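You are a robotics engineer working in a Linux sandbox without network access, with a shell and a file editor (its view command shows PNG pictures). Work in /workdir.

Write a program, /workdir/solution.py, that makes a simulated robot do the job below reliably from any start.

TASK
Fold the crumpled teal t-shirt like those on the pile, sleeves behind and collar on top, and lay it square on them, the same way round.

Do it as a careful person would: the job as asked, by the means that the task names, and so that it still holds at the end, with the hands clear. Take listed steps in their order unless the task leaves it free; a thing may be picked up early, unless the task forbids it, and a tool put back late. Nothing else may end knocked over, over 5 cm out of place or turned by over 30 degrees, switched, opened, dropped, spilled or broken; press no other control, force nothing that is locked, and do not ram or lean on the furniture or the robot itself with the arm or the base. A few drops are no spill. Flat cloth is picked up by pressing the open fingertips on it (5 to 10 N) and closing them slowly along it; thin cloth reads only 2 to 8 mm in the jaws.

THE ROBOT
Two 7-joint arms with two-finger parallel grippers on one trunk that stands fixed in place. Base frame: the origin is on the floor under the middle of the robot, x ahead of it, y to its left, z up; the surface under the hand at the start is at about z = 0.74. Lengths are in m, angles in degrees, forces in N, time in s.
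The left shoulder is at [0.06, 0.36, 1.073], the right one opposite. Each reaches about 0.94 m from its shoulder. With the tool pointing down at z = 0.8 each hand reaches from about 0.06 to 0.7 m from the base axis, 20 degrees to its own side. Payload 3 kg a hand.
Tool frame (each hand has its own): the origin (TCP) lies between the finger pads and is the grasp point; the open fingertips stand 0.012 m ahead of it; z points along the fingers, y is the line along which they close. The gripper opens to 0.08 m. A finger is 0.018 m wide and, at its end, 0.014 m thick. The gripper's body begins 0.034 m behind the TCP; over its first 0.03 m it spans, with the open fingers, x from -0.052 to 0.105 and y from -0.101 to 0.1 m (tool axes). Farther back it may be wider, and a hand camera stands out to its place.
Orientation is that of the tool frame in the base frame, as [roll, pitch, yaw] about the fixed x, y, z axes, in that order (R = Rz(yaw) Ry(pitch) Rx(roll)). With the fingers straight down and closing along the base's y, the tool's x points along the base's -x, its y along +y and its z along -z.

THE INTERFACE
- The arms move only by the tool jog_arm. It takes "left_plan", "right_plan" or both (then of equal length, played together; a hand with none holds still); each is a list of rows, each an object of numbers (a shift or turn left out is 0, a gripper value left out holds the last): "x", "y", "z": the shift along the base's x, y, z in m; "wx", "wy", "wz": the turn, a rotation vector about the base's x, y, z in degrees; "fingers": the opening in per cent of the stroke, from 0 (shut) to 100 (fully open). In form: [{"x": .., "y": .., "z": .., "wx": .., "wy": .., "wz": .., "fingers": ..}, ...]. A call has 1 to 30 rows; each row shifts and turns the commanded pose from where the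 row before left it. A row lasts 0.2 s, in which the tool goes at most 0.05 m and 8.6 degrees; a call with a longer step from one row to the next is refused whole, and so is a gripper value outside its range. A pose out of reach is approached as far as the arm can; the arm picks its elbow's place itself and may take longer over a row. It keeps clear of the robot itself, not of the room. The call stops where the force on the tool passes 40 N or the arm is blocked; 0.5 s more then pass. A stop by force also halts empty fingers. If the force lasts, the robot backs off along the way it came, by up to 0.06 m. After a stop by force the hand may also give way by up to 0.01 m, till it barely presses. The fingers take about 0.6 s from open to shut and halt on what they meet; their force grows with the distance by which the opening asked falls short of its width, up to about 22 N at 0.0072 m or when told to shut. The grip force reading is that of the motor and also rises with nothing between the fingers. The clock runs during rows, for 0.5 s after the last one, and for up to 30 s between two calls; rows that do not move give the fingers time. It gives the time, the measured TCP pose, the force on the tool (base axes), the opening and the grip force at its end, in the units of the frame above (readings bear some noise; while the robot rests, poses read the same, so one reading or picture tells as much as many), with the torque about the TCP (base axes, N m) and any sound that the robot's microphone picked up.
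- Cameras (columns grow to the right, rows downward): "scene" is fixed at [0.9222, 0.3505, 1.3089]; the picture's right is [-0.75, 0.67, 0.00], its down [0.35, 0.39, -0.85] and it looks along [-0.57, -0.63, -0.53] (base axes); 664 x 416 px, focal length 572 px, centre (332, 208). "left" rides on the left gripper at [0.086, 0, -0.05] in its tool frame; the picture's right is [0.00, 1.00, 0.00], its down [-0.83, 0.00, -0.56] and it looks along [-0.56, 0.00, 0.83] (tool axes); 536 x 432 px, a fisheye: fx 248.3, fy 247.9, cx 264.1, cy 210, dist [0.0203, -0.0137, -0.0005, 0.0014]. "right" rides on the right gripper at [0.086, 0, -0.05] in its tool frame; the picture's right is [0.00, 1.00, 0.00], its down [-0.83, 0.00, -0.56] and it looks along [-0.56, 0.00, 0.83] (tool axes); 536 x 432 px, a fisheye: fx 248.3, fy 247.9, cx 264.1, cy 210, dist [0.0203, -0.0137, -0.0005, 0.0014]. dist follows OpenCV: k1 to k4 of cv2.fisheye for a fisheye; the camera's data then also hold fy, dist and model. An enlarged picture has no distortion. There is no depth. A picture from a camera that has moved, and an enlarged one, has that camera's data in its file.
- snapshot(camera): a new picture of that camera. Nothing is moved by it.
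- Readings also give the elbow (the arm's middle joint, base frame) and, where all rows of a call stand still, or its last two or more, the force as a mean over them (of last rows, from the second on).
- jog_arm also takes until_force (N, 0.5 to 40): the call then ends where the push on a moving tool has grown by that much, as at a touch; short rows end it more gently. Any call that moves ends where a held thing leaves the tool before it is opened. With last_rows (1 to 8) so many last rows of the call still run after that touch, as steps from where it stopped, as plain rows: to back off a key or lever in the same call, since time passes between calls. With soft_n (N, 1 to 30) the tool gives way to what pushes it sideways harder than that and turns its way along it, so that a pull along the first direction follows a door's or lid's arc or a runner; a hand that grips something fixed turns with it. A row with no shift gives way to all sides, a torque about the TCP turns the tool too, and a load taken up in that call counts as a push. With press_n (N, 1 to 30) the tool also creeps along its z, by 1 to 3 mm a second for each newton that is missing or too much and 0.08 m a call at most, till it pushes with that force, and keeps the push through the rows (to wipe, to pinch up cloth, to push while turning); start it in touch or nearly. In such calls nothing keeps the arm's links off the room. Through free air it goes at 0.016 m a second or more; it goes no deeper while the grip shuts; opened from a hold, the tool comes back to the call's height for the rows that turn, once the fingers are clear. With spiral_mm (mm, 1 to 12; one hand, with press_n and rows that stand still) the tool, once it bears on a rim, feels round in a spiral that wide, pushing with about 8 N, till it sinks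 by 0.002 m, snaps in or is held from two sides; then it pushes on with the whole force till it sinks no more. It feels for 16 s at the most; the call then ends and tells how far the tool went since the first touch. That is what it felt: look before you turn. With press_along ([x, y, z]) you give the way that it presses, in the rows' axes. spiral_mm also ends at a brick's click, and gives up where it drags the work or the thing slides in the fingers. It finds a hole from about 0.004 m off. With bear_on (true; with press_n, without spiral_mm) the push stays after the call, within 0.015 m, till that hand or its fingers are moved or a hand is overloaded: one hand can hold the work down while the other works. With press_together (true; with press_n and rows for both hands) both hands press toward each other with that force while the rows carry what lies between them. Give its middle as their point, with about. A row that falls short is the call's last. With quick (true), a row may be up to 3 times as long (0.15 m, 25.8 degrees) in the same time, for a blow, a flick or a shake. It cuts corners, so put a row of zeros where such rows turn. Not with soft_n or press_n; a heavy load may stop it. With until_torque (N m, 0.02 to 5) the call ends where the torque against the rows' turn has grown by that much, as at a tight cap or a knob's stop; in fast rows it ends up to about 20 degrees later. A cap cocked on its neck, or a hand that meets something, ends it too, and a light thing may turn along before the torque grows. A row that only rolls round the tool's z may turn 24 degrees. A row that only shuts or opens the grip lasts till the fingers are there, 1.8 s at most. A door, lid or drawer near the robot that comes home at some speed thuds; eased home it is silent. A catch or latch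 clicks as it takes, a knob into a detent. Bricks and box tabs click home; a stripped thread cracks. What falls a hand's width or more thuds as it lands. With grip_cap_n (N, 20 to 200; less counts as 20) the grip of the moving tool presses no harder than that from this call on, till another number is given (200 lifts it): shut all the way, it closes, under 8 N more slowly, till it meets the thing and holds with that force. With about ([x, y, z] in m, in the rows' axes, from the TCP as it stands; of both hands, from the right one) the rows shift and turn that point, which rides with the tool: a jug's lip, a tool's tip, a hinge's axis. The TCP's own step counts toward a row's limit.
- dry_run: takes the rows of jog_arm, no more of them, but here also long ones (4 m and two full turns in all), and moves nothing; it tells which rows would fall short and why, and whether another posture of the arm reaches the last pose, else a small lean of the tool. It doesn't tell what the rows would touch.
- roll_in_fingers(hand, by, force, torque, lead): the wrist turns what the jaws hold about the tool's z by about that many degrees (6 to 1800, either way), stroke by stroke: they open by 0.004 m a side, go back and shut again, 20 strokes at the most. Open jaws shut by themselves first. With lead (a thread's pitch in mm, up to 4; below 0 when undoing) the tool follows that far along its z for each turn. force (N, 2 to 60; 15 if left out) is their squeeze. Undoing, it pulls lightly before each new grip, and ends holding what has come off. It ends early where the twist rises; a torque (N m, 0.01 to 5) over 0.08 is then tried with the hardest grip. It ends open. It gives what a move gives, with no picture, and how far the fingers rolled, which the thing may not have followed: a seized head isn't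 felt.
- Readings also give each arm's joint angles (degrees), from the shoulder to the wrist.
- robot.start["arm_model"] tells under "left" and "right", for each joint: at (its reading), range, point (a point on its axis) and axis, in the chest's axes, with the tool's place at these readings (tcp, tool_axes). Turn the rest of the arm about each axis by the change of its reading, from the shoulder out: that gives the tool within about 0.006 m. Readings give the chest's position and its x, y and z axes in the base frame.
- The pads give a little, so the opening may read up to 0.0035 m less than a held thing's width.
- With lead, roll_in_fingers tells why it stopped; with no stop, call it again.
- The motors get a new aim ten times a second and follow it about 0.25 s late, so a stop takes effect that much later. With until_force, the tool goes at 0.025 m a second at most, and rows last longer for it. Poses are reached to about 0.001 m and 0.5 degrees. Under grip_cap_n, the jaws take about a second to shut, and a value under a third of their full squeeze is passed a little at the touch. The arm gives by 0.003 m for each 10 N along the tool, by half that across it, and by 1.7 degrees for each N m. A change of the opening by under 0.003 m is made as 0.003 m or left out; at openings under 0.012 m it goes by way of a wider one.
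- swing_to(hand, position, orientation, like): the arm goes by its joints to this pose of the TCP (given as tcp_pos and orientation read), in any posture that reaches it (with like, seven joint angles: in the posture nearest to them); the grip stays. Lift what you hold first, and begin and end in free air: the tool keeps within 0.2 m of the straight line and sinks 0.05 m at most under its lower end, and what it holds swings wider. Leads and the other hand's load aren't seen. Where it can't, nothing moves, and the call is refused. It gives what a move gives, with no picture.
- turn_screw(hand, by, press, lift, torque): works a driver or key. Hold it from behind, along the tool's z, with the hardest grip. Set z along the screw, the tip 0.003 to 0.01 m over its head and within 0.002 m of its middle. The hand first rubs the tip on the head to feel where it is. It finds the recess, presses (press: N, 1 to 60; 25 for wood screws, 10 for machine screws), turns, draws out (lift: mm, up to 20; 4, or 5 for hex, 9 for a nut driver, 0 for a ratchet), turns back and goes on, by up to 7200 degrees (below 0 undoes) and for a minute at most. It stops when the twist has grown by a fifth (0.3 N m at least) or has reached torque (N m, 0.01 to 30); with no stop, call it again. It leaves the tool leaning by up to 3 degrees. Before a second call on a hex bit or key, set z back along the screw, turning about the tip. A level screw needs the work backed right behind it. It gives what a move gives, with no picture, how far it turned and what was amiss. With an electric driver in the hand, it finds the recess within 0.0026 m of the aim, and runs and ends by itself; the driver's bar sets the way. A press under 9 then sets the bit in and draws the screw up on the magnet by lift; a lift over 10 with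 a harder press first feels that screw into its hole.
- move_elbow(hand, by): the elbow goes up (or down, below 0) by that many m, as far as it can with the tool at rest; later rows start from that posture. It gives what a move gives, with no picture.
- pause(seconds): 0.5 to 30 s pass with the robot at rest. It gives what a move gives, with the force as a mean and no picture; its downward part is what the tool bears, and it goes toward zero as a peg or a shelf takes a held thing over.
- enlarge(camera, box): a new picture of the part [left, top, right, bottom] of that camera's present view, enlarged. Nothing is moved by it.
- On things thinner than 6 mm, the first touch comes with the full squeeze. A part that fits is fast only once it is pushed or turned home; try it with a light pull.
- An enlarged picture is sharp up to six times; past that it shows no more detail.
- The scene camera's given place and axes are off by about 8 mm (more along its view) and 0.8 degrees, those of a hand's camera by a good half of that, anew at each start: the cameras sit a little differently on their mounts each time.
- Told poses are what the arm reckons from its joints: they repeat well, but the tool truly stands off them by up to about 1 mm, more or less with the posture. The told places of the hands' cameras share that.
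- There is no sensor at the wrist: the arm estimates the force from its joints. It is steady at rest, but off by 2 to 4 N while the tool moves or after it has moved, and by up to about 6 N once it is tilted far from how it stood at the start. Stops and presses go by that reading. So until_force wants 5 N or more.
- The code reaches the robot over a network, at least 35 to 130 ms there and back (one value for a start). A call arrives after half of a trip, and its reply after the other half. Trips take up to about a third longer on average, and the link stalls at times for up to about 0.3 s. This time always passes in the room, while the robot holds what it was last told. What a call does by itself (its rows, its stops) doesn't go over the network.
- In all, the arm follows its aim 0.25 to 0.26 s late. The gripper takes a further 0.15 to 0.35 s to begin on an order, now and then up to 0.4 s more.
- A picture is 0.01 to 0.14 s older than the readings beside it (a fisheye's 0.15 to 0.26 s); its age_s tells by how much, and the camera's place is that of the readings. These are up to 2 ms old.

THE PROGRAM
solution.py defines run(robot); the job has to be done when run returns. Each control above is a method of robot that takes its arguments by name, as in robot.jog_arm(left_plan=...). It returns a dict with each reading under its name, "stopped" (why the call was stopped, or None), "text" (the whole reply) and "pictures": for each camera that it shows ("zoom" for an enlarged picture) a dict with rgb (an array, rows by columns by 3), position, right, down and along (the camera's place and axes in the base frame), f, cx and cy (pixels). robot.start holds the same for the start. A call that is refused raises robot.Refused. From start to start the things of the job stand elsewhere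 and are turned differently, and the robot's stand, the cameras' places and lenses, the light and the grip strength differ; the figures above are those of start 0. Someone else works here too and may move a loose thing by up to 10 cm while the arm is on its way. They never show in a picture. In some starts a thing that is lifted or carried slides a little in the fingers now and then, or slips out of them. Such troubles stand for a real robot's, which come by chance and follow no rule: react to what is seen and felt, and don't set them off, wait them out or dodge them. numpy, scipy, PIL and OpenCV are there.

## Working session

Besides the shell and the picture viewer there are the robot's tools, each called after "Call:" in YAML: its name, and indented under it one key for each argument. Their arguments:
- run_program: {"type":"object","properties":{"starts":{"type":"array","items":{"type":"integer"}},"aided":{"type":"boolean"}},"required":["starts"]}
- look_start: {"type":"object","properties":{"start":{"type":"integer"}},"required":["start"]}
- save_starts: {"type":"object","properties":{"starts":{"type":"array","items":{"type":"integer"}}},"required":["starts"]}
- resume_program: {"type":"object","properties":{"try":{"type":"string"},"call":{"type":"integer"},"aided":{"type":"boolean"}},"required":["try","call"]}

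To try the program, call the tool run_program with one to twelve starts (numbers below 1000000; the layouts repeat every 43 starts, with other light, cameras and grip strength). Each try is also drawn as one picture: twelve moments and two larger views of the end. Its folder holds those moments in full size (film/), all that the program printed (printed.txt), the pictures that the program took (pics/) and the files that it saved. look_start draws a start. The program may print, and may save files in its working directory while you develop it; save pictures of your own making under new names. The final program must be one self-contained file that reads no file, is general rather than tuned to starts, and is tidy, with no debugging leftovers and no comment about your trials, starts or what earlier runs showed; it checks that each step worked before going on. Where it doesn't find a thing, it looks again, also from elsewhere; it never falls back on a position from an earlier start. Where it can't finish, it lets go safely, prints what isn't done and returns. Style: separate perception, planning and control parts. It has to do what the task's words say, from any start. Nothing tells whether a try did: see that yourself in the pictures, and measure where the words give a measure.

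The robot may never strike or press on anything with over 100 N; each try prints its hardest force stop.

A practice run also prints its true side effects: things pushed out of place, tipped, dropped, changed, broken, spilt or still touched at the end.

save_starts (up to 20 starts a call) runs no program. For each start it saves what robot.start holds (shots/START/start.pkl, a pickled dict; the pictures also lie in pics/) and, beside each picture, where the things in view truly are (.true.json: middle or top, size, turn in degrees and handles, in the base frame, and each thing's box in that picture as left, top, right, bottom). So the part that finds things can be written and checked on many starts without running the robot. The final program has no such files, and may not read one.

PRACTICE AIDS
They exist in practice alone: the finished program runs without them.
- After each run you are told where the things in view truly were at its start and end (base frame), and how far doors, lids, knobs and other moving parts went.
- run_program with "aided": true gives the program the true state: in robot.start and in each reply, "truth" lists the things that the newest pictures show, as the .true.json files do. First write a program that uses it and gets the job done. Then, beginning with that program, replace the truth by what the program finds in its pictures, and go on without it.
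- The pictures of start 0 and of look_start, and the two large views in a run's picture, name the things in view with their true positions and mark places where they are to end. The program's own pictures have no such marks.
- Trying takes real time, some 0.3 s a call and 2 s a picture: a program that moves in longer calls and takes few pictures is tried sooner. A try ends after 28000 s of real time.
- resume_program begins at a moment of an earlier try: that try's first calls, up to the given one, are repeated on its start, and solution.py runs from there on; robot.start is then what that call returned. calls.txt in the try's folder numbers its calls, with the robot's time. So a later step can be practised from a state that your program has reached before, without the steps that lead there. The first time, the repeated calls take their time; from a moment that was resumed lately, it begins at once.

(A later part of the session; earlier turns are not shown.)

```bash
cd /workdir && cat p/a_head.py p/e_job.py
```

```text
"""Fold a crumpled t-shirt like those on the pile and lay it square on them.

The shirt is hung and laid down until it lies flat and face up, and its sides
are folded under. Picked up across its middle it hangs doubled, and is laid
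so on the pile. That takes both hands, so the pile is first slid within their
reach, and afterwards back to where it stood.
"""
import pickle, time  #DBG

import cv2
import numpy as np
from scipy import ndimage, optimize
from scipy.spatial.transform import Rotation

HANDS = ("left", "right")
SIDE = {"left": 1, "right": -1}
OTHER = {"left": "right", "right": "left"}
TABLE_Z = 0.74
FINGERTIP = 0.014  # the TCP's height over what the fingertips rest on
TOUCH_Z = TABLE_Z + FINGERTIP
SHIRT_LENGTH, SHIRT_WIDTH = 0.43, 0.31


class Trouble(Exception):
    """A step did not work out."""


def unit(v):
    v = np.asarray(v, float)
    return v / max(np.linalg.norm(v), 1e-9)


def distance(a, b):
    return np.linalg.norm(np.subtract(a, b), axis=-1)


def heading(v):
    return float(np.degrees(np.arctan2(v[1], v[0])))


def direction(degrees):
    return np.array([np.cos(np.radians(degrees)), np.sin(np.radians(degrees))])


def wrap(degrees):
    return (degrees + 180.0) % 360.0 - 180.0


class Frame:
    """Axes on the table: v runs along a shirt towards its collar, u to the left of that."""

    def __init__(self, origin, yaw):
        self.origin, self.yaw = np.asarray(origin, float), yaw
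        self.up, self.left = direction(yaw), direction(yaw + 90)

    def at(self, u, v):
        return self.origin + u * self.left + v * self.up

    def local(self, points):
        return (points - self.origin) @ np.array([self.left, self.up]).T


# ------------------------------------------------------------------- the job

VIEWPOINTS = ((0.58, -0.4), (0.58, -0.1), (0.58, 0.15), (0.45, -0.6))
LYING_Z = TABLE_Z + 0.01  # the height of a spread shirt's outline
PILE_Z = TABLE_Z + 0.044  # about that of the pile's top
TRIES, SPREADING_STEPS = 5, 30


def outline_z(top):
    """The height at which the outline of a pile is seen from above."""
    return TABLE_Z + 0.6 * (top - TABLE_Z)


def survey(arms):
    """Finds the pile, its height and the table's edge, and calibrates the camera on the pile's print."""
    for point in VIEWPOINTS:
        pile = find_folded(arms.look(point, 0.5), PILE_Z, point, 0.45)
        if pile is None:
            continue
        pictures, pixels = [], []
        for aside, height, yaw in ((0, 0.45, 175), (0.2, 0.42, 175), (0.2, 0.42, 0), (0, 0.42, 0)):
            picture = arms.look(pile.middle + [0, aside], height, yaw)
            seen = find_folded(picture, PILE_Z, pile.middle, 0.06)
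            if seen is not None:
                pictures.append(picture)
                pixels.append(project(picture, np.array([*seen.print_middle, PILE_Z])))
        if len(pictures) < 3:
            continue
        error, top, misfit = calibrate(pictures, pixels, [*pile.print_middle, PILE_Z])
        pictures = [remounted(picture, error) for picture in pictures]
        pile = find_folded(pictures[0], outline_z(top), pile.middle, 0.06)
        if pile is None or misfit > 2:
            continue
        frame, size = pile.box()
        edges = [front_edge(picture, frame.at(u, -size[0] / 2 - 0.04)) for picture in pictures[:2] for u in (0, 0.15, 0.3)]
        edges = [edge for edge in edges if edge is not None]
        note('cal', len(pictures), error * 1000, top, misfit, 'pile', frame.origin, frame.yaw, pile.shape(), 'edges', np.array(edges))  #DBG
        if edges:
            arms.mount_error = error
            return Site(pile, top, float(np.median(edges)))
    raise Trouble("the pile was not found")


def off_pile(picture, site):
    """The teal things in a picture that are not the pile."""
    return find_cloths(picture, LYING_Z, footprint(picture, LYING_Z, site.pile, site.size + 0.02, site.top))


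def see_shirt(arms, site):
    """The shirt, seen from about straight above it."""
    points = [site.shirt, *VIEWPOINTS]
    for _ in range(len(points) + 2):
        point = points.pop(0)
        picture = arms.look(point)
        if site.home is None:
            pile = find_folded(picture, outline_z(site.top), site.pile.origin, 0.13)
            if pile is not None and distance(pile.box()[0].origin, site.pile.origin) > 0.03:
                site.pile = pile.box()[0]
        found = off_pile(picture, site)
        if found:
            site.shirt = found[0].middle
            if distance(site.shirt, point) < 0.1:
                return found[0]
            points.insert(0, site.shirt)
        if not points:
            break
    raise Trouble("the shirt was not found")


def see_pile(arms, site, hidden=None):
    """The pile with whatever lies on it, or None if that does not look like folded shirts."""
    z = site.top + 0.015 if site.loaded else outline_z(site.top)
    for aside in (0, 0.08):
        pile = find_folded(arms.look(site.pile.origin + [0, aside]), z, site.pile.origin, 0.16, hidden)
        if pile is not None and np.abs(pile.box()[1] - site.size).max() < 0.04:
            return pile
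    return None


def trail_out(arms, site, grip):
    """Hangs the shirt from one hand and lays it out lengthwise: its far end is then a corner."""
    arms.pinch([grip], 0.034)
    lift, lay = trailing_paths(site, grip)
    arms.follow(lift)
    arms.travel(grip.hand, lay[0][grip.hand])
    arms.follow(lay[1:])
    arms.open([grip.hand], 0.022)
    arms.rise([grip.hand], TOUCH_Z + 0.11)
    site.shirt = np.array([site.near_x + 0.1, site.clear_y + 0.28])


def lay_out(arms, site, plan, shakes):
    """Hangs the shirt between the hands, shakes it along some axes and lays it down again."""
    grips, lift, lay = plan
    arms.pinch(grips, 0.028)
    arms.follow(lift)
    for axis in shakes:
        arms.shake(axis)
    arms.follow(lay[:1])
    arms.follow(lay[1:])
    arms.open(HANDS, 0.022)
    arms.rise(HANDS, TOUCH_Z + 0.11)
    site.shirt = np.mean([poses[hand][:2] for poses in lay for hand in HANDS], axis=0)


def spread(arms, site):
    """Gets the shirt flat and face up with its collar away from the robot; returns it and its frame."""
    done = []
    while len(done) < SPREADING_STEPS:
        cloth = see_shirt(arms, site)
        hem = None if done[-1:] == ["turn"] else find_hem(cloth)  # turning over tucks a corner in
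        frame = flat_frame(cloth, hem) if hem and cloth.printed else None
        if frame and site.suits(frame):
            return cloth, frame
        plans = ((step, laying_for(step, site, cloth, hem)) for step in next_steps(cloth, hem, done))
        step, plan = next(((step, plan) for step, plan in plans if plan), ("trail", None))
        note('spread', step, 'hem', hem and np.array(hem), 'printed', cloth.printed, 'area', cloth.area)  #DBG
        done.append(step)
        try:
            if plan:
                lay_out(arms, site, plan, "" if step in ("ends", "turn") else "zx")
            else:
                trail_out(arms, site, hanging_grip(cloth))
        except Trouble as trouble:
            print(f"Spreading the shirt anew: {trouble}.")
            note('trouble', trouble)  #DBG
            done.append("failed")
            arms.let_go()
    raise Trouble("the shirt would not lie flat")


def handle(arms, plan, opening, release):
    """Pinches, carries, lets go and brushes off the cloth, with the jaws opened by so much before and after."""
    grips, carry, leave = plan
    arms.pinch(grips, opening)
    arms.follow(carry, step=0.025)
    arms.open(HANDS, release)
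    arms.follow(leave)


def fold_sides(arms, site, cloth, frame):
    """Folds both sides under, sleeves and all; returns the strip that is left."""
    half = site.size[1] / 2
    for far in ("right", "left"):
        handle(arms, side_fold(site, cloth, frame, far, (half + 0.001, half - 0.003)), 0.03, 0.017)
        before, cloth = cloth, see_shirt(arms, site)
        frame = Frame(frame.at(frame.local(cloth.print_middle)[0] - frame.local(before.print_middle)[0], 0), frame.yaw)
        sides = np.array([cloth.span(frame, v=v) for v in np.linspace(0.04, 0.36, 5)])
        note('  own', [frame.local(np.array(c[:2])).round(3).tolist() for c in (truth(arms) or {}).get('own_corners', [])])  #DBG
        note('sides', sides.T)  #DBG
        if not cloth.printed or np.abs(np.abs(sides[:, int(far == "left")]) - half).max() > 0.03:
            raise Trouble(f"the {far} side did not fold under")
    frame = strip_frame(cloth)
    sides = np.array([cloth.span(frame, v=v) for v in np.linspace(0.02, 0.36, 8)])
    note('strip', sides.T, frame.local(cloth.print_middle))  #DBG
    if np.abs(np.abs(sides) - half + 0.002).max() > 0.018 or abs(frame.local(cloth.print_middle)[0] - site.print_place[0]) > 0.015:
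        raise Trouble("the sides are not straight and even")
    return cloth


def push_pile(arms, site, towards, by):
    """One push; it ends early if the fingers meet anything firm."""
    at = pushing(site, towards)
    arms.park("left")
    arms.travel("right", at(-0.02, 0.14)["right"])
    arms.follow([at(-0.02, 0.06)], opening=FULLY_OPEN)
    arms.follow([at(-0.02)], until_force=12)
    if not arms.state["stopped"]:
        arms.follow([at(by / 2), at(by)], until_force=15)
    off = arms.pose("right") - at(0)["right"]
    done = off[:2] @ towards
    note('  push', by, done, arms.state['stopped'], arms.state['right_wrist_force'])  #DBG
    site.pile = Frame(site.pile.origin + max(done, 0) * towards, site.pile.yaw)
    arms.follow([at(done - 0.02, off[2] + 0.005), at(done - 0.02, 0.14)])


def slide_pile(arms, site, goal, axes, hidden=None):
    """Pushes the pile to a goal, along one axis after the other."""
    for axis in axes:
        towards = np.eye(2)[axis] * np.sign((goal - site.pile.origin)[axis])
        for _ in range(8):
            by = (goal - site.pile.origin) @ towards
            if by < 0.015:
                break
            push_pile(arms, site, towards, by)
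            seen = see_pile(arms, site, hidden)
            if seen is not None:
                site.pile = Frame(seen.box()[0].origin - site.overhang, seen.box()[0].yaw)
            note('pushed', towards, by, site.pile.origin, site.pile.yaw, seen is not None)  #DBG
    if distance(site.pile.origin, goal) > 0.035:
        raise Trouble("the pile did not slide where it should")


def fetch_pile(arms, site, strip):
    """Slides the pile to where both hands reach it."""
    pile = see_pile(arms, site)
    if pile is None:
        raise Trouble("the pile was not found again")
    site.home = site.pile = pile.box()[0]
    slide_pile(arms, site, beside(site, strip), (1, 0), morph(strip.mask, cv2.MORPH_DILATE, 0.006))


def return_pile(arms, site):
    if site.home is not None:
        slide_pile(arms, site, site.home.origin, (0, 1))
        site.home = None


def stack(arms, site):
    """Lays the strip, doubled, on the pile and pats it down; returns the stack if it is neat."""
    strip = see_shirt(arms, site)
    plan = stacking(site, strip, strip_frame(strip))
    site.loaded = True
    handle(arms, plan, 0.07, 0.036)
    pats = patting_path(site)
    arms.park("left")
    arms.travel("right", pats[0]["right"])
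    arms.follow(pats[1:], step=0.025, opening=0.065)
    top = see_pile(arms, site)
    if top is None:
        raise Trouble("the shirt does not lie folded on the pile")
    site.overhang = top.box()[0].origin - site.pile.origin
    tell_truth(site, top)  #DBG
    if np.any(np.abs(site.pile.local(top.rim)).max(0) > site.size[::-1] / 2 + 0.02):
        raise Trouble("the shirt sticks out over the pile")
    if np.abs(site.pile.local(top.print_middle) - site.print_place).max() > 0.018:
        raise Trouble("the shirt does not lie square on the pile")
    return top


def clear_pile(arms, site):
    """Takes a shirt that went badly onto the pile off it again."""
    for _ in range(3 if site.loaded else 0):
        fallen = off_pile(arms.look(site.pile.origin + [0, 0.1]), site)
        if fallen and distance(fallen[0].points, site.pile.origin).min() > 0.17:
            site.loaded, site.overhang, site.shirt = False, np.zeros(2), fallen[0].middle
            return
        grip, floor, path = clearing(site, fallen[0] if fallen else None)
        arms.pinch([grip], 0.034, floor)
        arms.follow(path)
        arms.let_go()
    if site.loaded:
        raise Trouble("the shirt did not come off the pile")


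def fold_and_stack(arms, site):
    """One go at the whole job, from however things lie."""
    clear_pile(arms, site)
    return_pile(arms, site)
    cloth, frame = spread(arms, site)
    fetch_pile(arms, site, fold_sides(arms, site, cloth, frame))
    neat = stack(arms, site)
    return_pile(arms, site)
    top = see_pile(arms, site)
    if top: tell_truth(site, top)  #DBG
    if top is None or np.abs(top.shape() - neat.shape()).max() > 0.012:
        raise Trouble("the shirt shifted while the pile was slid back")


def run(robot):
    arms, site = Arms(robot), None
    for _ in range(TRIES):
        try:
            site = site or survey(arms)
            fold_and_stack(arms, site)
            print("The shirt lies folded on the pile.")
            return
        except (Trouble, robot.Refused) as trouble:
            note('TROUBLE', trouble)  #DBG
            print(f"This go failed: {trouble}.")
        finally:
            arms.let_go()
    print("Not done: the shirt does not lie neatly folded on the pile.")
    try:
        if site:
            return_pile(arms, site)
    except (Trouble, robot.Refused) as trouble:
        print(f"Not done either: the pile is not back in its place ({trouble}).")
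    arms.let_go()
```

View /workdir/view/a.png

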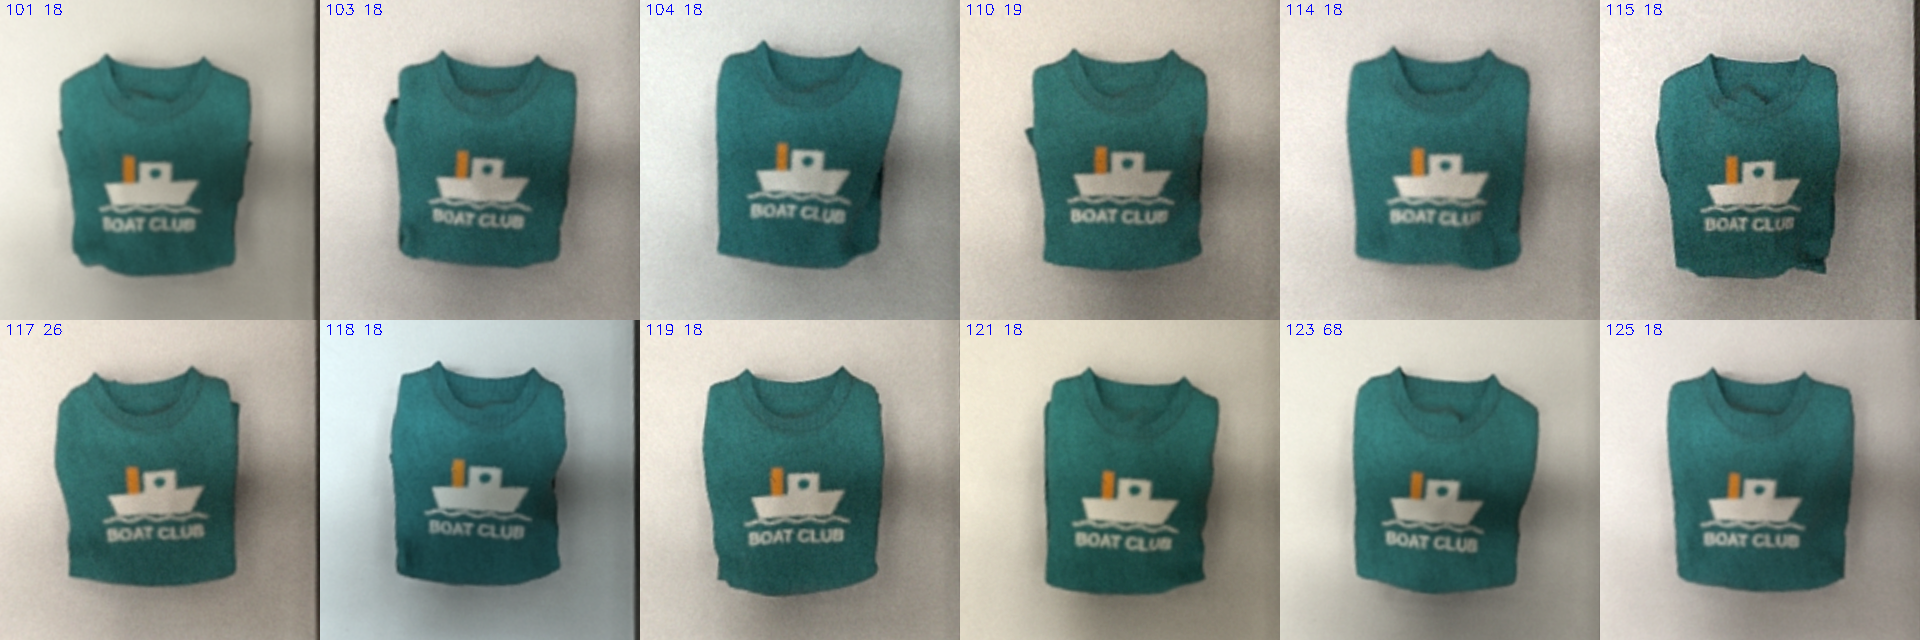

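```bash
cd /workdir && cat p/b_perc.py
```

```text
# ---------------------------------------------------------------- perception

CELL = 0.002
ORIGIN = np.array([0.1, -0.9])
SHAPE = (500, 750)
GRID = ORIGIN + CELL * np.stack(np.indices(SHAPE), -1)


def project(picture, points):
    """Pixels at which a fisheye picture shows points of the base frame."""
    d = points - picture["position"]
    x, y, z = d @ picture["right"], d @ picture["down"], d @ picture["along"]
    r = np.hypot(x, y) + 1e-12
    t = np.arctan2(r, z)
    t = t * np.polyval([*picture["dist"][::-1], 1.0], t * t)
    return np.stack([picture["cx"] + picture["f"] * t * x / r,
                     picture["cy"] + picture["fy"] * t * y / r], -1)


def top_view(picture, z):
    """The picture redrawn on GRID, as if all that it shows lay at height z."""
    uv = project(picture, np.dstack([GRID, np.full(SHAPE, z)])).astype(np.float32)
    return cv2.remap(picture["rgb"], uv[..., 0], uv[..., 1], cv2.INTER_LINEAR)


def remounted(picture, error):
    """The picture with its camera shifted (m) and turned (rad) in its own axes."""
    axes = np.array([picture["right"], picture["down"], picture["along"]])
    right, down, along = Rotation.from_rotvec(error[3:]).as_matrix().T @ axes
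    return dict(picture, position=picture["position"] + error[:3] @ axes, right=right, down=down, along=along)


def calibrate(pictures, pixels, guess):
    """From one point seen in all pictures, and a guess of it that is good in height:
    how the camera truly sits on its mount, the point's height, and the worst misfit in pixels."""
    spread = np.array([0.004] * 3 + [0.008] * 3 + [0.05, 0.05, 0.0015])
    prior = np.array([0] * 6 + [*guess])

    def misfit(v):
        off = [project(remounted(picture, v[:6]), v[6:]) - pixel for picture, pixel in zip(pictures, pixels)]
        return np.concatenate([np.ravel(off) / 0.3, (v - prior) / spread])

    fit = optimize.least_squares(misfit, prior, x_scale=0.01, loss="soft_l1", f_scale=2.0)
    return fit.x[:6], fit.x[8], 0.3 * np.abs(fit.fun[:-9]).max()


def morph(mask, operation, radius):
    n = 2 * int(round(radius / CELL)) + 1
    disc = cv2.getStructuringElement(cv2.MORPH_ELLIPSE, (n, n))
    return cv2.morphologyEx(mask.astype(np.uint8), operation, disc) > 0


def teal_mask(view):
    r, g, b = cv2.GaussianBlur(view.astype(np.float32), (0, 0), 0.7).transpose(2, 0, 1)
    return morph((g - r > 0.22 * g + 2) & (b - r > 0.15 * b) & (b < 1.35 * g), cv2.MORPH_OPEN, 0.002)


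class Cloth:
    """The silhouette of a teal thing seen from above, and the light print on it."""

    def __init__(self, view, mask):
        self.mask = mask
        self.points = GRID[mask]
        self.middle = self.points.mean(0)
        self.area = len(self.points) * CELL ** 2
        contours, _ = cv2.findContours(mask.astype(np.uint8), cv2.RETR_EXTERNAL, cv2.CHAIN_APPROX_NONE)
        self.rim = ORIGIN + CELL * max(contours, key=len)[:, 0, ::-1]
        red, green = view[mask][:, 0].astype(float), view[mask][:, 1].astype(float)
        light = np.clip((red - np.median(red) - 0.25 * np.median(green)) / (0.8 * np.median(green)), 0, 1)
        light *= morph(mask, cv2.MORPH_ERODE, 0.008)[mask]
        self.printed = light.sum() * CELL ** 2 > 0.0004
        self.print_middle = light @ self.points / max(light.sum(), 1e-9)

    def tip(self, point, radius=0.03):
        """The outward direction at a point of the rim, and how sharp the rim is there (0.5: a right angle)."""
        near = self.points[distance(self.points, point) < radius]
        return unit(point - near.mean(0)), 1 - len(near) * CELL ** 2 / (0.5 * np.pi * radius ** 2)

    def tips(self):
        """The corners of the rim, sharpest first."""
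        found = []
        for sharpness, index in sorted(((self.tip(p)[1], k) for k, p in enumerate(self.rim[::2])), reverse=True):
            point = self.rim[2 * index]
            if (sharpness > 0.15 or not found) and all(distance(point, q) > 0.05 for q in found):
                found.append(point)
        return found

    def farthest(self, towards):
        reach = self.rim @ unit(towards)
        lead = self.rim[reach > reach.max() - 0.003]
        lead = lead[distance(lead, self.rim[reach.argmax()]) < 0.02]
        return lead[distance(lead, lead.mean(0)).argmin()]

    def off_rim(self, a, b):
        """How far the line from a to b strays from the rim."""
        return max(distance(self.rim, p).min() for p in np.linspace(a, b, 15))

    def span(self, frame, u=None, v=None):
        """Where the cloth begins and ends along the line of a frame with the given u, or the given v."""
        local = frame.local(self.points)
        line = local[np.abs(local[:, 1] - v) < 0.004, 0] if u is None else local[np.abs(local[:, 0] - u) < 0.004, 1]
        if not len(line):
            raise Trouble("the shirt does not lie where it should")
        return line.min(), line.max()

    def box(self):
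        """The frame at the middle of the rectangle round it, and that rectangle's length and width."""
        middle, size, turn = cv2.minAreaRect((self.rim * 1000).astype(np.float32))
        if turn > 45:
            size, turn = size[::-1], turn - 90
        return Frame(np.array(middle) / 1000, turn), np.array(size) / 1000 + CELL

    def shape(self):
        """Its length, its width and the place of the print within them."""
        frame, size = self.box()
        return np.array([*size, *frame.local(self.print_middle)])


def find_cloths(picture, z, hidden=None):
    """The teal things in a picture, largest first; hidden masks a part of GRID."""
    view = top_view(picture, z)
    mask = ndimage.binary_fill_holes(teal_mask(view))
    if hidden is not None:
        mask = morph(mask & ~hidden, cv2.MORPH_OPEN, 0.004)
    labels, _ = ndimage.label(mask)
    areas = np.bincount(labels.ravel()) * CELL ** 2
    return [Cloth(view, labels == k) for k in np.argsort(-areas) if k and areas[k] > 0.008]


def footprint(picture, z, frame, size, top):
    """The part of a top view at height z that a block on the table covers."""
    corners = np.array([frame.at(u, v) for u in (-size[1] / 2, size[1] / 2) for v in (-size[0] / 2, size[0] / 2)])
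    eye = picture["position"]
    seen = [eye[:2] + (corners - eye[:2]) * (eye[2] - z) / (eye[2] - height) for height in (TABLE_Z, top)]
    mask = np.zeros(SHAPE, np.uint8)
    hull = cv2.convexHull(np.round((np.vstack(seen) - ORIGIN)[:, ::-1] / CELL).astype(np.int32))
    return cv2.fillConvexPoly(mask, hull, 1) > 0


def find_folded(picture, z, near, within, hidden=None):
    """The folded, printed shirt that lies nearest to a point, or None."""
    def is_folded(cloth):
        size = cloth.box()[1]
        return cloth.printed and cloth.area > 0.8 * size.prod() and 0.14 < size.min() and size.max() < 0.3

    found = [c for c in find_cloths(picture, z, hidden) if is_folded(c) and distance(c.middle, near) < within]
    return min(found, key=lambda c: distance(c.middle, near), default=None)


def front_edge(picture, behind):
    """The x of the table's front edge: the first step of colour from a point on it towards the robot."""
    view = top_view(picture, TABLE_Z)
    band = np.abs(GRID[0, :, 1] - behind[1]) < 0.1
    covered = morph(teal_mask(view), cv2.MORPH_DILATE, 0.012)
    shade = np.log(np.where(covered[..., None], np.nan, view + 10.0))[:, band]
    steps = np.abs(np.median(np.nan_to_num(shade[5:] - shade[:-5]), axis=1)).sum(1)
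    xs = GRID[:-5, 0, 0] + 2.5 * CELL
    first = np.flatnonzero((steps > 0.18) & (xs < behind[0]))
    if not len(first):
        return None
    rows = np.arange(max(first[-1] - 5, 0), first[-1] + 1)
    return float(xs[rows[steps[rows].argmax()]])


def find_hem(cloth):
    """The hem's two corners (the left one first, looking towards the collar), or None."""
    best, best_misfit = None, 0.03
    tips = cloth.tips()
    for a in tips:
        for b in tips:
            if abs(distance(a, b) - SHIRT_WIDTH) < 0.045:
                frame = hem_frame((a, b))
                misfit = max(cloth.off_rim(a, b), *(cloth.off_rim(p, p + 0.12 * frame.up) for p in (a, b)))
                misfit += 0.012 * abs(frame.up[1])  # a side edge can look much the same
                if misfit < best_misfit and frame.local(cloth.middle)[1] > 0.12:
                    best, best_misfit = (a, b), misfit
    return best


def hem_frame(hem):
    return Frame((hem[0] + hem[1]) / 2, wrap(heading(hem[0] - hem[1]) - 90))


def flat_frame(cloth, hem):
    """The frame at the hem's middle if the shirt lies flat and face up with its sleeves out, else None."""
    middle = (hem[0] + hem[1]) / 2
    rough = Frame(middle, heading(cloth.print_middle - middle))
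    middle = rough.at(np.mean([cloth.span(rough, v=v) for v in (0.03, 0.06, 0.09)]), 0)
    u, v = rough.local(cloth.rim).T
    halves = [(s * u > 0.02) & (s * u < 0.09) for s in (1, -1)]
    collar = [cloth.rim[np.argmax(v + half)] for half in halves]
    frame = Frame(middle, heading(sum(collar) / 2 - middle))
    u, v = frame.local(cloth.rim).T
    widths = [np.ptp(cloth.span(frame, v=level)) for level in (0.04, 0.1, 0.16, 0.22)]
    checks = (all(abs(frame.local(tip)[1] - SHIRT_LENGTH) < 0.025 for tip in collar),
              abs(distance(*collar) - 0.11) < 0.03,
              abs(frame.local(cloth.print_middle)[0]) < 0.014,
              np.abs(np.subtract(widths, SHIRT_WIDTH)).max() < 0.025,
              min(u[v > 0.25].max(), -u[v > 0.25].min()) > SHIRT_WIDTH / 2 + 0.008)
    note('  flat', checks, np.array([frame.local(t) for t in collar]), frame.local(cloth.print_middle), np.array(widths), u.max(), u.min(), frame.origin, frame.yaw)  #DBG
    return frame if all(checks) else None


def strip_frame(strip):
    """The frame at the hem's middle of a shirt whose sides are folded under."""
    rough = Frame(strip.middle, 0)
    low, high = (rough.at(np.mean(strip.span(rough, v=v)), v) for v in (-0.1, 0.14))
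    rough = Frame(low, heading(high - low))
    return Frame(rough.at(0, strip.span(rough, u=0)[0]), rough.yaw)
```

```bash
cd /workdir && cat p/c_plan.py
```

```text
# ------------------------------------------------------------------ planning
# A pose is [x, y, z, yaw, lean x, lean y]: the fingers point down, turned by
# yaw, and then lean by so many degrees towards the base's x and y.
# A path is a list of {hand: pose}.

SHOULDER = {hand: np.array([0.06, 0.36 * SIDE[hand], 1.073]) for hand in HANDS}
ARM_SPAN, WRIST_OFFSET, HAND_LENGTH = (0.235, 0.708), 0.088, 0.207
FARTHEST_X = 0.862  # up to here a hand can fold cloth across the robot's middle
FINGERS_DOWN = Rotation.from_euler("y", 180, degrees=True)


def rotation(pose):
    lean = Rotation.from_rotvec([pose[5], -pose[4], 0], degrees=True)
    return lean * Rotation.from_euler("z", pose[3], degrees=True) * FINGERS_DOWN


def pose_of(hand, position, orientation):
    turn = Rotation.from_euler("xyz", orientation, degrees=True)
    fingers = turn.apply([0, 0, 1])
    lean = unit(fingers[:2]) * np.degrees(np.arccos(np.clip(-fingers[2], -1, 1)))
    upright = Rotation.from_rotvec([-lean[1], lean[0], 0], degrees=True) * turn
    middle = -45.0 * SIDE[hand]
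    yaw = middle + wrap(heading(upright.apply([0, 1, 0])) - 90 - middle)
    return np.array([*position, yaw, *lean])


def overreach(hand, pose):
    """1 if a pose is too far for the arm, -1 if it is too near its shoulder, else 0."""
    fingers = rotation(pose).apply([0, 0, 1])
    arm = pose[:3] - HAND_LENGTH * fingers - SHOULDER[hand]
    along = arm @ fingers
    span = np.hypot(along, np.linalg.norm(arm - along * fingers) - WRIST_OFFSET)
    return int(span > ARM_SPAN[1]) - int(span < ARM_SPAN[0])


def reach_for(hand, point, yaw, lean=(0, 0), level=False):
    """The pose that reaches a point with the least extra lean; with level, both fingertips stay equally high."""
    pose = np.array([*point, yaw, *lean], float)
    away = unit((pose[:3] - SHOULDER[hand])[:2])
    if level and abs(away @ direction(yaw)) > 0.5:
        away = direction(yaw) * np.sign(away @ direction(yaw))
    away *= overreach(hand, pose)
    while overreach(hand, pose) and np.linalg.norm(pose[4:]) < 48:
        pose[4:] += 2 * away
    return pose


def clears_table(pose):
    """Whether the gripper's body stays above fingertips that rest on the table."""
    corners = [[x, y, -0.046] for x in (-0.035, 0.105) for y in (-0.04, 0.04)] + \
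              [[x, y, -0.046] for x in (-0.035, 0.035) for y in (-0.1, 0.1)]
    return rotation(pose).apply(corners)[:, 2].min() > 0.004


def yaw_margin(hand, point, yaw):
    """Degrees left to the wrist's stop."""
    middle = heading(np.asarray(point)[:2] - SHOULDER[hand][:2]) - 45 * SIDE[hand]
    return min(164 - abs(yaw - middle), 175 - abs(yaw + 45 * SIDE[hand]))


def posture(model, hand, pose, swivel):
    """Joint angles for a pose with the elbow turned outward by swivel, but not sticking out to the side."""
    rest, points, axes = (np.array(model[key]) for key in ("at", "point", "axis"))
    chest = np.array([0, 0, SHOULDER[hand][2]])
    limit = max(abs(SHOULDER[hand][1]), SIDE[hand] * pose[1] - 0.15)

    def misfit(joints):
        turn, shift = Rotation.identity(), chest
        for k, angle in enumerate(joints - rest):
            if k == 3:
                elbow = turn.apply(points[k]) + shift
            turned = turn * Rotation.from_rotvec(axes[k] * angle, degrees=True)
            turn, shift = turned, shift + turn.apply(points[k]) - turned.apply(points[k])
        tool = turn * Rotation.from_matrix(np.transpose(model["tool_axes"]))
        outside = max(SIDE[hand] * elbow[1] - limit, 0)
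        return [*1000 * (turn.apply(model["tcp"]) + shift - pose[:3]),
                *5 * (tool * rotation(pose).inv()).as_rotvec(degrees=True), 200 * outside, 0.03 * (joints[2] - swivel)]

    low, high = np.array(model["range"]).T
    inward = -SIDE[hand] * heading(pose[:3] - SHOULDER[hand])
    guess = np.clip([inward, 10, 0, 110, 0, 70, inward + SIDE[hand] * pose[3]], low + 1, high - 1)
    return optimize.least_squares(misfit, guess, bounds=(low, high), max_nfev=60).x


def look_pose(point, height, yaw):
    """Pose of the right hand with its camera over a point and looking nearly straight down."""
    pose = np.array([0, 0, 0, yaw, *(-20 * direction(yaw))], float)
    camera = np.array([*(point + 0.02 * direction(yaw)), TABLE_Z + height])
    pose[:3] = camera - rotation(pose).apply([0.086, 0, -0.05])
    while overreach("right", pose):
        pose[:2] -= 0.01 * overreach("right", pose) * unit((pose[:3] - SHOULDER["right"])[:2])
    return pose


class Site:
    """The pile, and the parts of the table that the work uses."""

    def __init__(self, pile, top, edge):
        self.pile, self.size = pile.box()
        self.print_place = self.pile.local(pile.print_middle)
        self.top, self.edge = top, edge
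        self.home = None  # where the pile belongs, while it stands elsewhere
        self.loaded = False  # whether the shirt was taken to the pile
        self.overhang = np.zeros(2)  # how far the shirt on the pile shifts the middle of its outline
        self.near_x = max(edge + 0.03, 0.44)
        self.hem_x = max(edge - 0.005, min(self.pile.origin[0] - 0.055, 0.45))
        self.clear_y = self.pile.origin[1] + self.size[1] / 2 + 0.04
        self.shirt = np.array([self.pile.origin[0], self.clear_y + 0.15])  # where to look for it

    def suits(self, frame):
        """Whether a flat shirt with this frame lies where it can be folded."""
        x, y = frame.origin
        return abs(frame.yaw) < 7 and abs(y) < 0.04 and max(self.hem_x - 0.025, self.edge - 0.02) < x < self.hem_x + 0.022


class Grip:
    """A place to pinch. The jaws close across yaw; inward points to more cloth."""

    def __init__(self, hand, point, yaw, inward, lean=(0, 0), turn=0.0, swivel=0):
        self.hand, self.point, self.yaw, self.inward, self.lean = hand, point, yaw, inward, lean
        self.turn = turn  # how far the hand turns once the cloth hangs
        self.swivel = swivel  # how far the elbow is to stand out

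    def pose(self, z, by=0.0):
        return reach_for(self.hand, [*(self.point + by), z], self.yaw, self.lean, level=True)

    def reachable(self):
        pose = self.pose(TOUCH_Z)
        return not overreach(self.hand, pose) and clears_table(pose)


def tip_grip(cloth, hand, tip, final):
    """The grip on a tip of the cloth that is to point along the heading final once it hangs."""
    outward, _ = cloth.tip(tip)
    turn = wrap(final - heading(outward))
    grips = [Grip(hand, tip - 0.012 * outward, heading(outward) + 90 * k, -outward, turn=turn) for k in range(-5, 6, 2)]

    def merit(grip):
        margin = min(yaw_margin(hand, tip, grip.yaw), yaw_margin(hand, [0.5, 0.15 * SIDE[hand]], grip.yaw + turn))
        return min(margin, 5), grip.reachable(), margin

    return max(grips, key=merit)


def pair_grips(cloth, tips, final):
    """Uncrossed grips on two tips, the left hand's first; they are to point along final and its mirror image."""
    tips = sorted(tips, key=heading, reverse=True)
    return [tip_grip(cloth, hand, tip, final * SIDE[hand]) for hand, tip in zip(HANDS, tips)]


def hanging_grip(cloth, first=None):
    """The grip by which the right hand hangs the shirt: a given tip, else the sharpest on its own side."""
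    rim = sorted(cloth.rim[::3], key=lambda p: cloth.tip(p)[1] + (p[1] < cloth.middle[1]), reverse=True)
    for tip in ([] if first is None else [first]) + rim:
        grip = tip_grip(cloth, "right", tip, 90)
        if grip.reachable():
            return grip
    raise Trouble("the shirt is out of reach")


def next_steps(cloth, hem, done):
    """The layings that would bring the shirt nearer to lying flat after the steps done so far, best first.

    Trailed out, it ends in two opposite corners. Laid by these ends, it is a triangle whose longer side joins the
    sleeves. Laid by the sleeves, it shows its hem. Laid by the hem, it is flat, and may have to be turned over."""
    last = done[-1] if done else None
    turned = abs(hem_frame(hem).yaw) if hem else 180
    share = cloth.area / (SHIRT_LENGTH * SHIRT_WIDTH)
    if len(done) >= 10 and "trail" not in done[-10:]:
        return []
    if turned < 25 and share > 0.9 and not cloth.printed:
        return ["turn"]
    if turned < 100 and done[-2:] != ["hem", "hem"]:
        return ["hem", "sleeves"]
    if hem or (share > 0.6 and last in ("turn", "hem", "sleeves") and done[-2:] != ["sleeves", "sleeves"]):
        return ["sleeves"]
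    return {"trail": ["ends"], "ends": ["side"]}.get(last, [])


def trailing_paths(site, grip):
    """Two paths: hang the shirt from one hand, then trail it out to the left."""
    x, y, yaw = site.near_x + 0.1, site.clear_y, grip.yaw + grip.turn
    lift = [grip.pose(TOUCH_Z + 0.2, [0, 0.03]), reach_for(grip.hand, [x, y + 0.1, TABLE_Z + 0.54], grip.yaw)]
    lay = [reach_for(grip.hand, [x, y + aside, TABLE_Z + up], yaw) for aside, up in ((0.1, 0.54), (0, 0.48), (0.5, 0.025))]
    return [{grip.hand: pose} for pose in lift], [{grip.hand: pose} for pose in lay]


def laying(site, grips, drop, end, way, across=90):
    """The grips, a path that hangs the shirt between them, and one that lays it down along the heading way to end.

    across is the heading from the right hand to the left one once it hangs, and drop is its length then.
    None if the grips are out of reach."""
    if not all(grip.reachable() for grip in grips):
        return None
    left, right = (grip.point for grip in grips)
    half = (distance(left, right) - 0.01) / 2

    def held(middle, z, share=1.0):
        line = direction(across + (1 - share) * wrap(heading(left - right) - across))
        return {g.hand: reach_for(g.hand, [*(middle + SIDE[g.hand] * half * line), z], g.yaw + share * g.turn, g.lean)
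                for g in grips}

    def in_reach(middle):
        return not any(overreach(hand, pose) or np.linalg.norm(pose[4:]) > 44 for hand, pose in held(middle, high).items())

    high, first = TABLE_Z + drop + 0.03, np.maximum(end - (drop + 0.04) * direction(way), [site.edge + 0.01, -1])
    start, middle = (left + right) / 2, np.array([site.near_x + 0.13, first[1]])
    lift = [held(start + (middle - start) * t, TOUCH_Z + 0.08 + drop * t, t) for t in (0, 0.33, 0.67, 1)]
    first = next(filter(in_reach, np.linspace(first, middle, 60)), middle)
    return grips, lift, [held(p[:2], p[2]) for p in np.linspace([*first, high], [*end, TOUCH_Z + 0.006], 5)]


def laying_for(step, site, cloth, hem):
    """The laying that makes one of next_steps, or None."""
    y = min(site.clear_y + 0.325, 0)
    ends = cloth.farthest([0, 1]), cloth.farthest([0, -1])
    if step == "ends":
        return laying(site, pair_grips(cloth, ends, 90), 0.27, [site.near_x + 0.04, y], 180)
    if step == "hem":
        return laying(site, pair_grips(cloth, hem, 135), SHIRT_LENGTH, [site.hem_x + 0.01, 0], 180)
    if step == "turn":
        near = "left" if site.clear_y > -0.34 else "right"
        frame, side, grips = hem_frame(hem), SIDE[near], []
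        for hand in HANDS:
            v, yaw, lean = (0.018, 0, 18) if hand == near else (0.28, 180 * side, 0)
            u = np.clip(cloth.span(frame, v=v)[side > 0], -0.165, 0.165) - 0.016 * side
            grips.append(Grip(hand, frame.at(u, v), frame.yaw + yaw, -side * frame.left, lean * frame.up))
        return laying(site, grips, SHIRT_WIDTH, [site.near_x + 0.14, -0.08 * side], -90 * side, 90 + 65 * side)
    if step == "side":
        side = 1 if distance(cloth.farthest([1, 0]), ends[0]) > distance(cloth.farthest([1, 0]), ends[1]) else -1
        sleeves = cloth.farthest([0, side]), cloth.farthest([1, -0.4 * side])
    else:
        yaw = hem_frame(hem).yaw if hem else 0
        sleeves = [cloth.farthest(direction(yaw + aside)) for aside in (60, -60)]
    return laying(site, pair_grips(cloth, sleeves, 90), 0.32, [site.near_x + 0.34, y], 0)


def side_fold(site, cloth, frame, far, widths):
    """Grips and paths that fold one side under, along a line with these half widths at hem and shoulder."""
    near, inward = OTHER[far], -SIDE[far] * frame.left
    u_hem, u_shoulder = SIDE[far] * np.asarray(widths)
    shoulder = frame.at(u_shoulder, cloth.span(frame, u=0.93 * u_shoulder)[1] - 0.014)
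    hem = frame.at(u_hem, cloth.span(frame, u=u_hem)[0] + 0.013)
    shoulder -= max(shoulder[0] - FARTHEST_X, 0) * frame.up
    hem += max(site.edge + 0.014 - hem[0], 0) * frame.up
    grips = [Grip(far, shoulder, frame.yaw - 180 * SIDE[far], -frame.up), Grip(near, hem, frame.yaw, frame.up)]
    lifts = {far: 0.125, near: 0.175 - widths[0]}

    def at(aside, up, share=0.0, rise=0.0):
        return {g.hand: g.pose(TOUCH_Z + up + rise * lifts[g.hand], (aside + share * lifts[g.hand]) * inward) for g in grips}

    fold = [at(0, 0, 0.375, 0.5), at(0, 0, 0.75, 1), at(0.035, 0, 0.95, 1), at(0.02, 0.022), at(0.006, 0.008)]
    return grips, fold, [at(-0.015, 0.018), at(-0.02, 0.11)]


def stacking(site, strip, frame):
    """Grips and paths that hang the strip from its middle and lay it, doubled, on the pile."""
    length = site.size[0]
    v = frame.local(strip.rim)[:, 1].max() - length
    edges = strip.span(frame, v=v)
    crease = Frame(frame.at(np.mean(edges), v), frame.yaw)
    half = max(np.ptp(edges) / 2 - 0.031, 0.049)  # so far in that the jaws also hold the flaps beneath
    # Leaning hands and a wide left elbow keep the arms apart; the right hand's camera has to clear the pile.
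    inward, swivel = {"left": 21, "right": 6}, {"left": 40, "right": 20}
    grips = [Grip(hand, crease.at(SIDE[hand] * half, 0), crease.yaw - 90 * SIDE[hand], np.zeros(2),
                  lean=-inward[hand] * SIDE[hand] * crease.left, swivel=swivel[hand]) for hand in HANDS]

    def at(place, ahead, up):
        for lean in range(0, 42, 2):
            poses = {hand: np.array([*place.at(SIDE[hand] * half, ahead), TOUCH_Z + up, place.yaw - 90 * SIDE[hand],
                                     *(lean * place.up - 22 * SIDE[hand] * place.left)]) for hand in HANDS}
            if all(overreach(hand, pose) <= 0 for hand, pose in poses.items()):
                return poses
        raise Trouble("the pile is out of the hands' reach")

    pile, rise, hang = site.pile, site.top - TABLE_Z, length - 0.025
    end = 0.034 - length / 2
    carry = [at(crease, 0.01, 0.1), at(crease, 0.02, rise + hang + 0.015), at(pile, end + hang, rise + hang + 0.015),
             at(pile, end + 0.55 * hang, rise + 0.55 * hang), at(pile, end + 0.02, rise + 0.04), at(pile, end, rise + 0.014)]
    return grips, carry, [at(pile, end - 0.024, rise + 0.026), at(pile, end - 0.03, rise + 0.11)]


def patting_path(site):
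    """A path on which the right hand's open fingertips pat down the shirt on the pile."""
    spots = [(u, v) for v in (-0.075, -0.035, 0.005, 0.045) for u in (-0.022, 0.022)]
    stops = [(spots[0], 0.12), *((spot, up) for spot in spots for up in (0.07, 0.024, 0.07)), (spots[-1], 0.12)]
    return [{"right": reach_for("right", [*site.pile.at(*spot), site.top + up], site.pile.yaw)} for spot, up in stops]


def beside(site, strip):
    """Where both hands reach the pile: next to the strip, and not too far out."""
    x = site.pile.origin[0] if site.pile.origin[0] < 0.675 else 0.645
    return np.array([x, strip.rim[np.abs(strip.rim[:, 0] - x) < 0.13, 1].min() - 0.025 - site.size[1] / 2])


def pushing(site, towards):
    """The right hand's pose for pushing the pile, as a function of how far it has pushed and how high it is.

    At a loaded pile the fingers lean, so that the hand stays clear of the shirt on top."""
    lean, gap = (30, 0.013) if site.loaded else (0, 0.009)
    touch = site.pile.origin - towards * (np.abs(towards) @ site.size / 2 + gap)
    yaw = max(heading(towards) + np.array([-180, 180]), key=lambda yaw: yaw_margin("right", touch, yaw))

    def at(ahead, up=0.0):
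        point = [*(touch + ahead * towards), TOUCH_Z + 0.004 + up]
        return {"right": reach_for("right", point, yaw, lean * towards, level=True)}

    return at


def clearing(site, fallen):
    """A grip on the shirt that lies on the pile or has fallen by it, the height there, and a path to heap it up aside."""
    if fallen:
        grip, floor = hanging_grip(fallen, fallen.rim[distance(fallen.rim, site.pile.origin).argmax()]), TOUCH_Z
    else:
        grip, floor = Grip("right", site.pile.at(0, -0.05), site.pile.yaw + 90, site.pile.up), site.top + FINGERTIP
    x, y = site.near_x + 0.1, min(site.pile.origin[1] + 0.32, 0.1)
    heap = [reach_for("right", [x, y - aside, TABLE_Z + up], grip.yaw) for aside, up in ((0, 0.54), (0, 0.3), (0.02, 0.08))]
    return grip, floor, [{"right": pose} for pose in (grip.pose(TABLE_Z + 0.3), *heap)]
```

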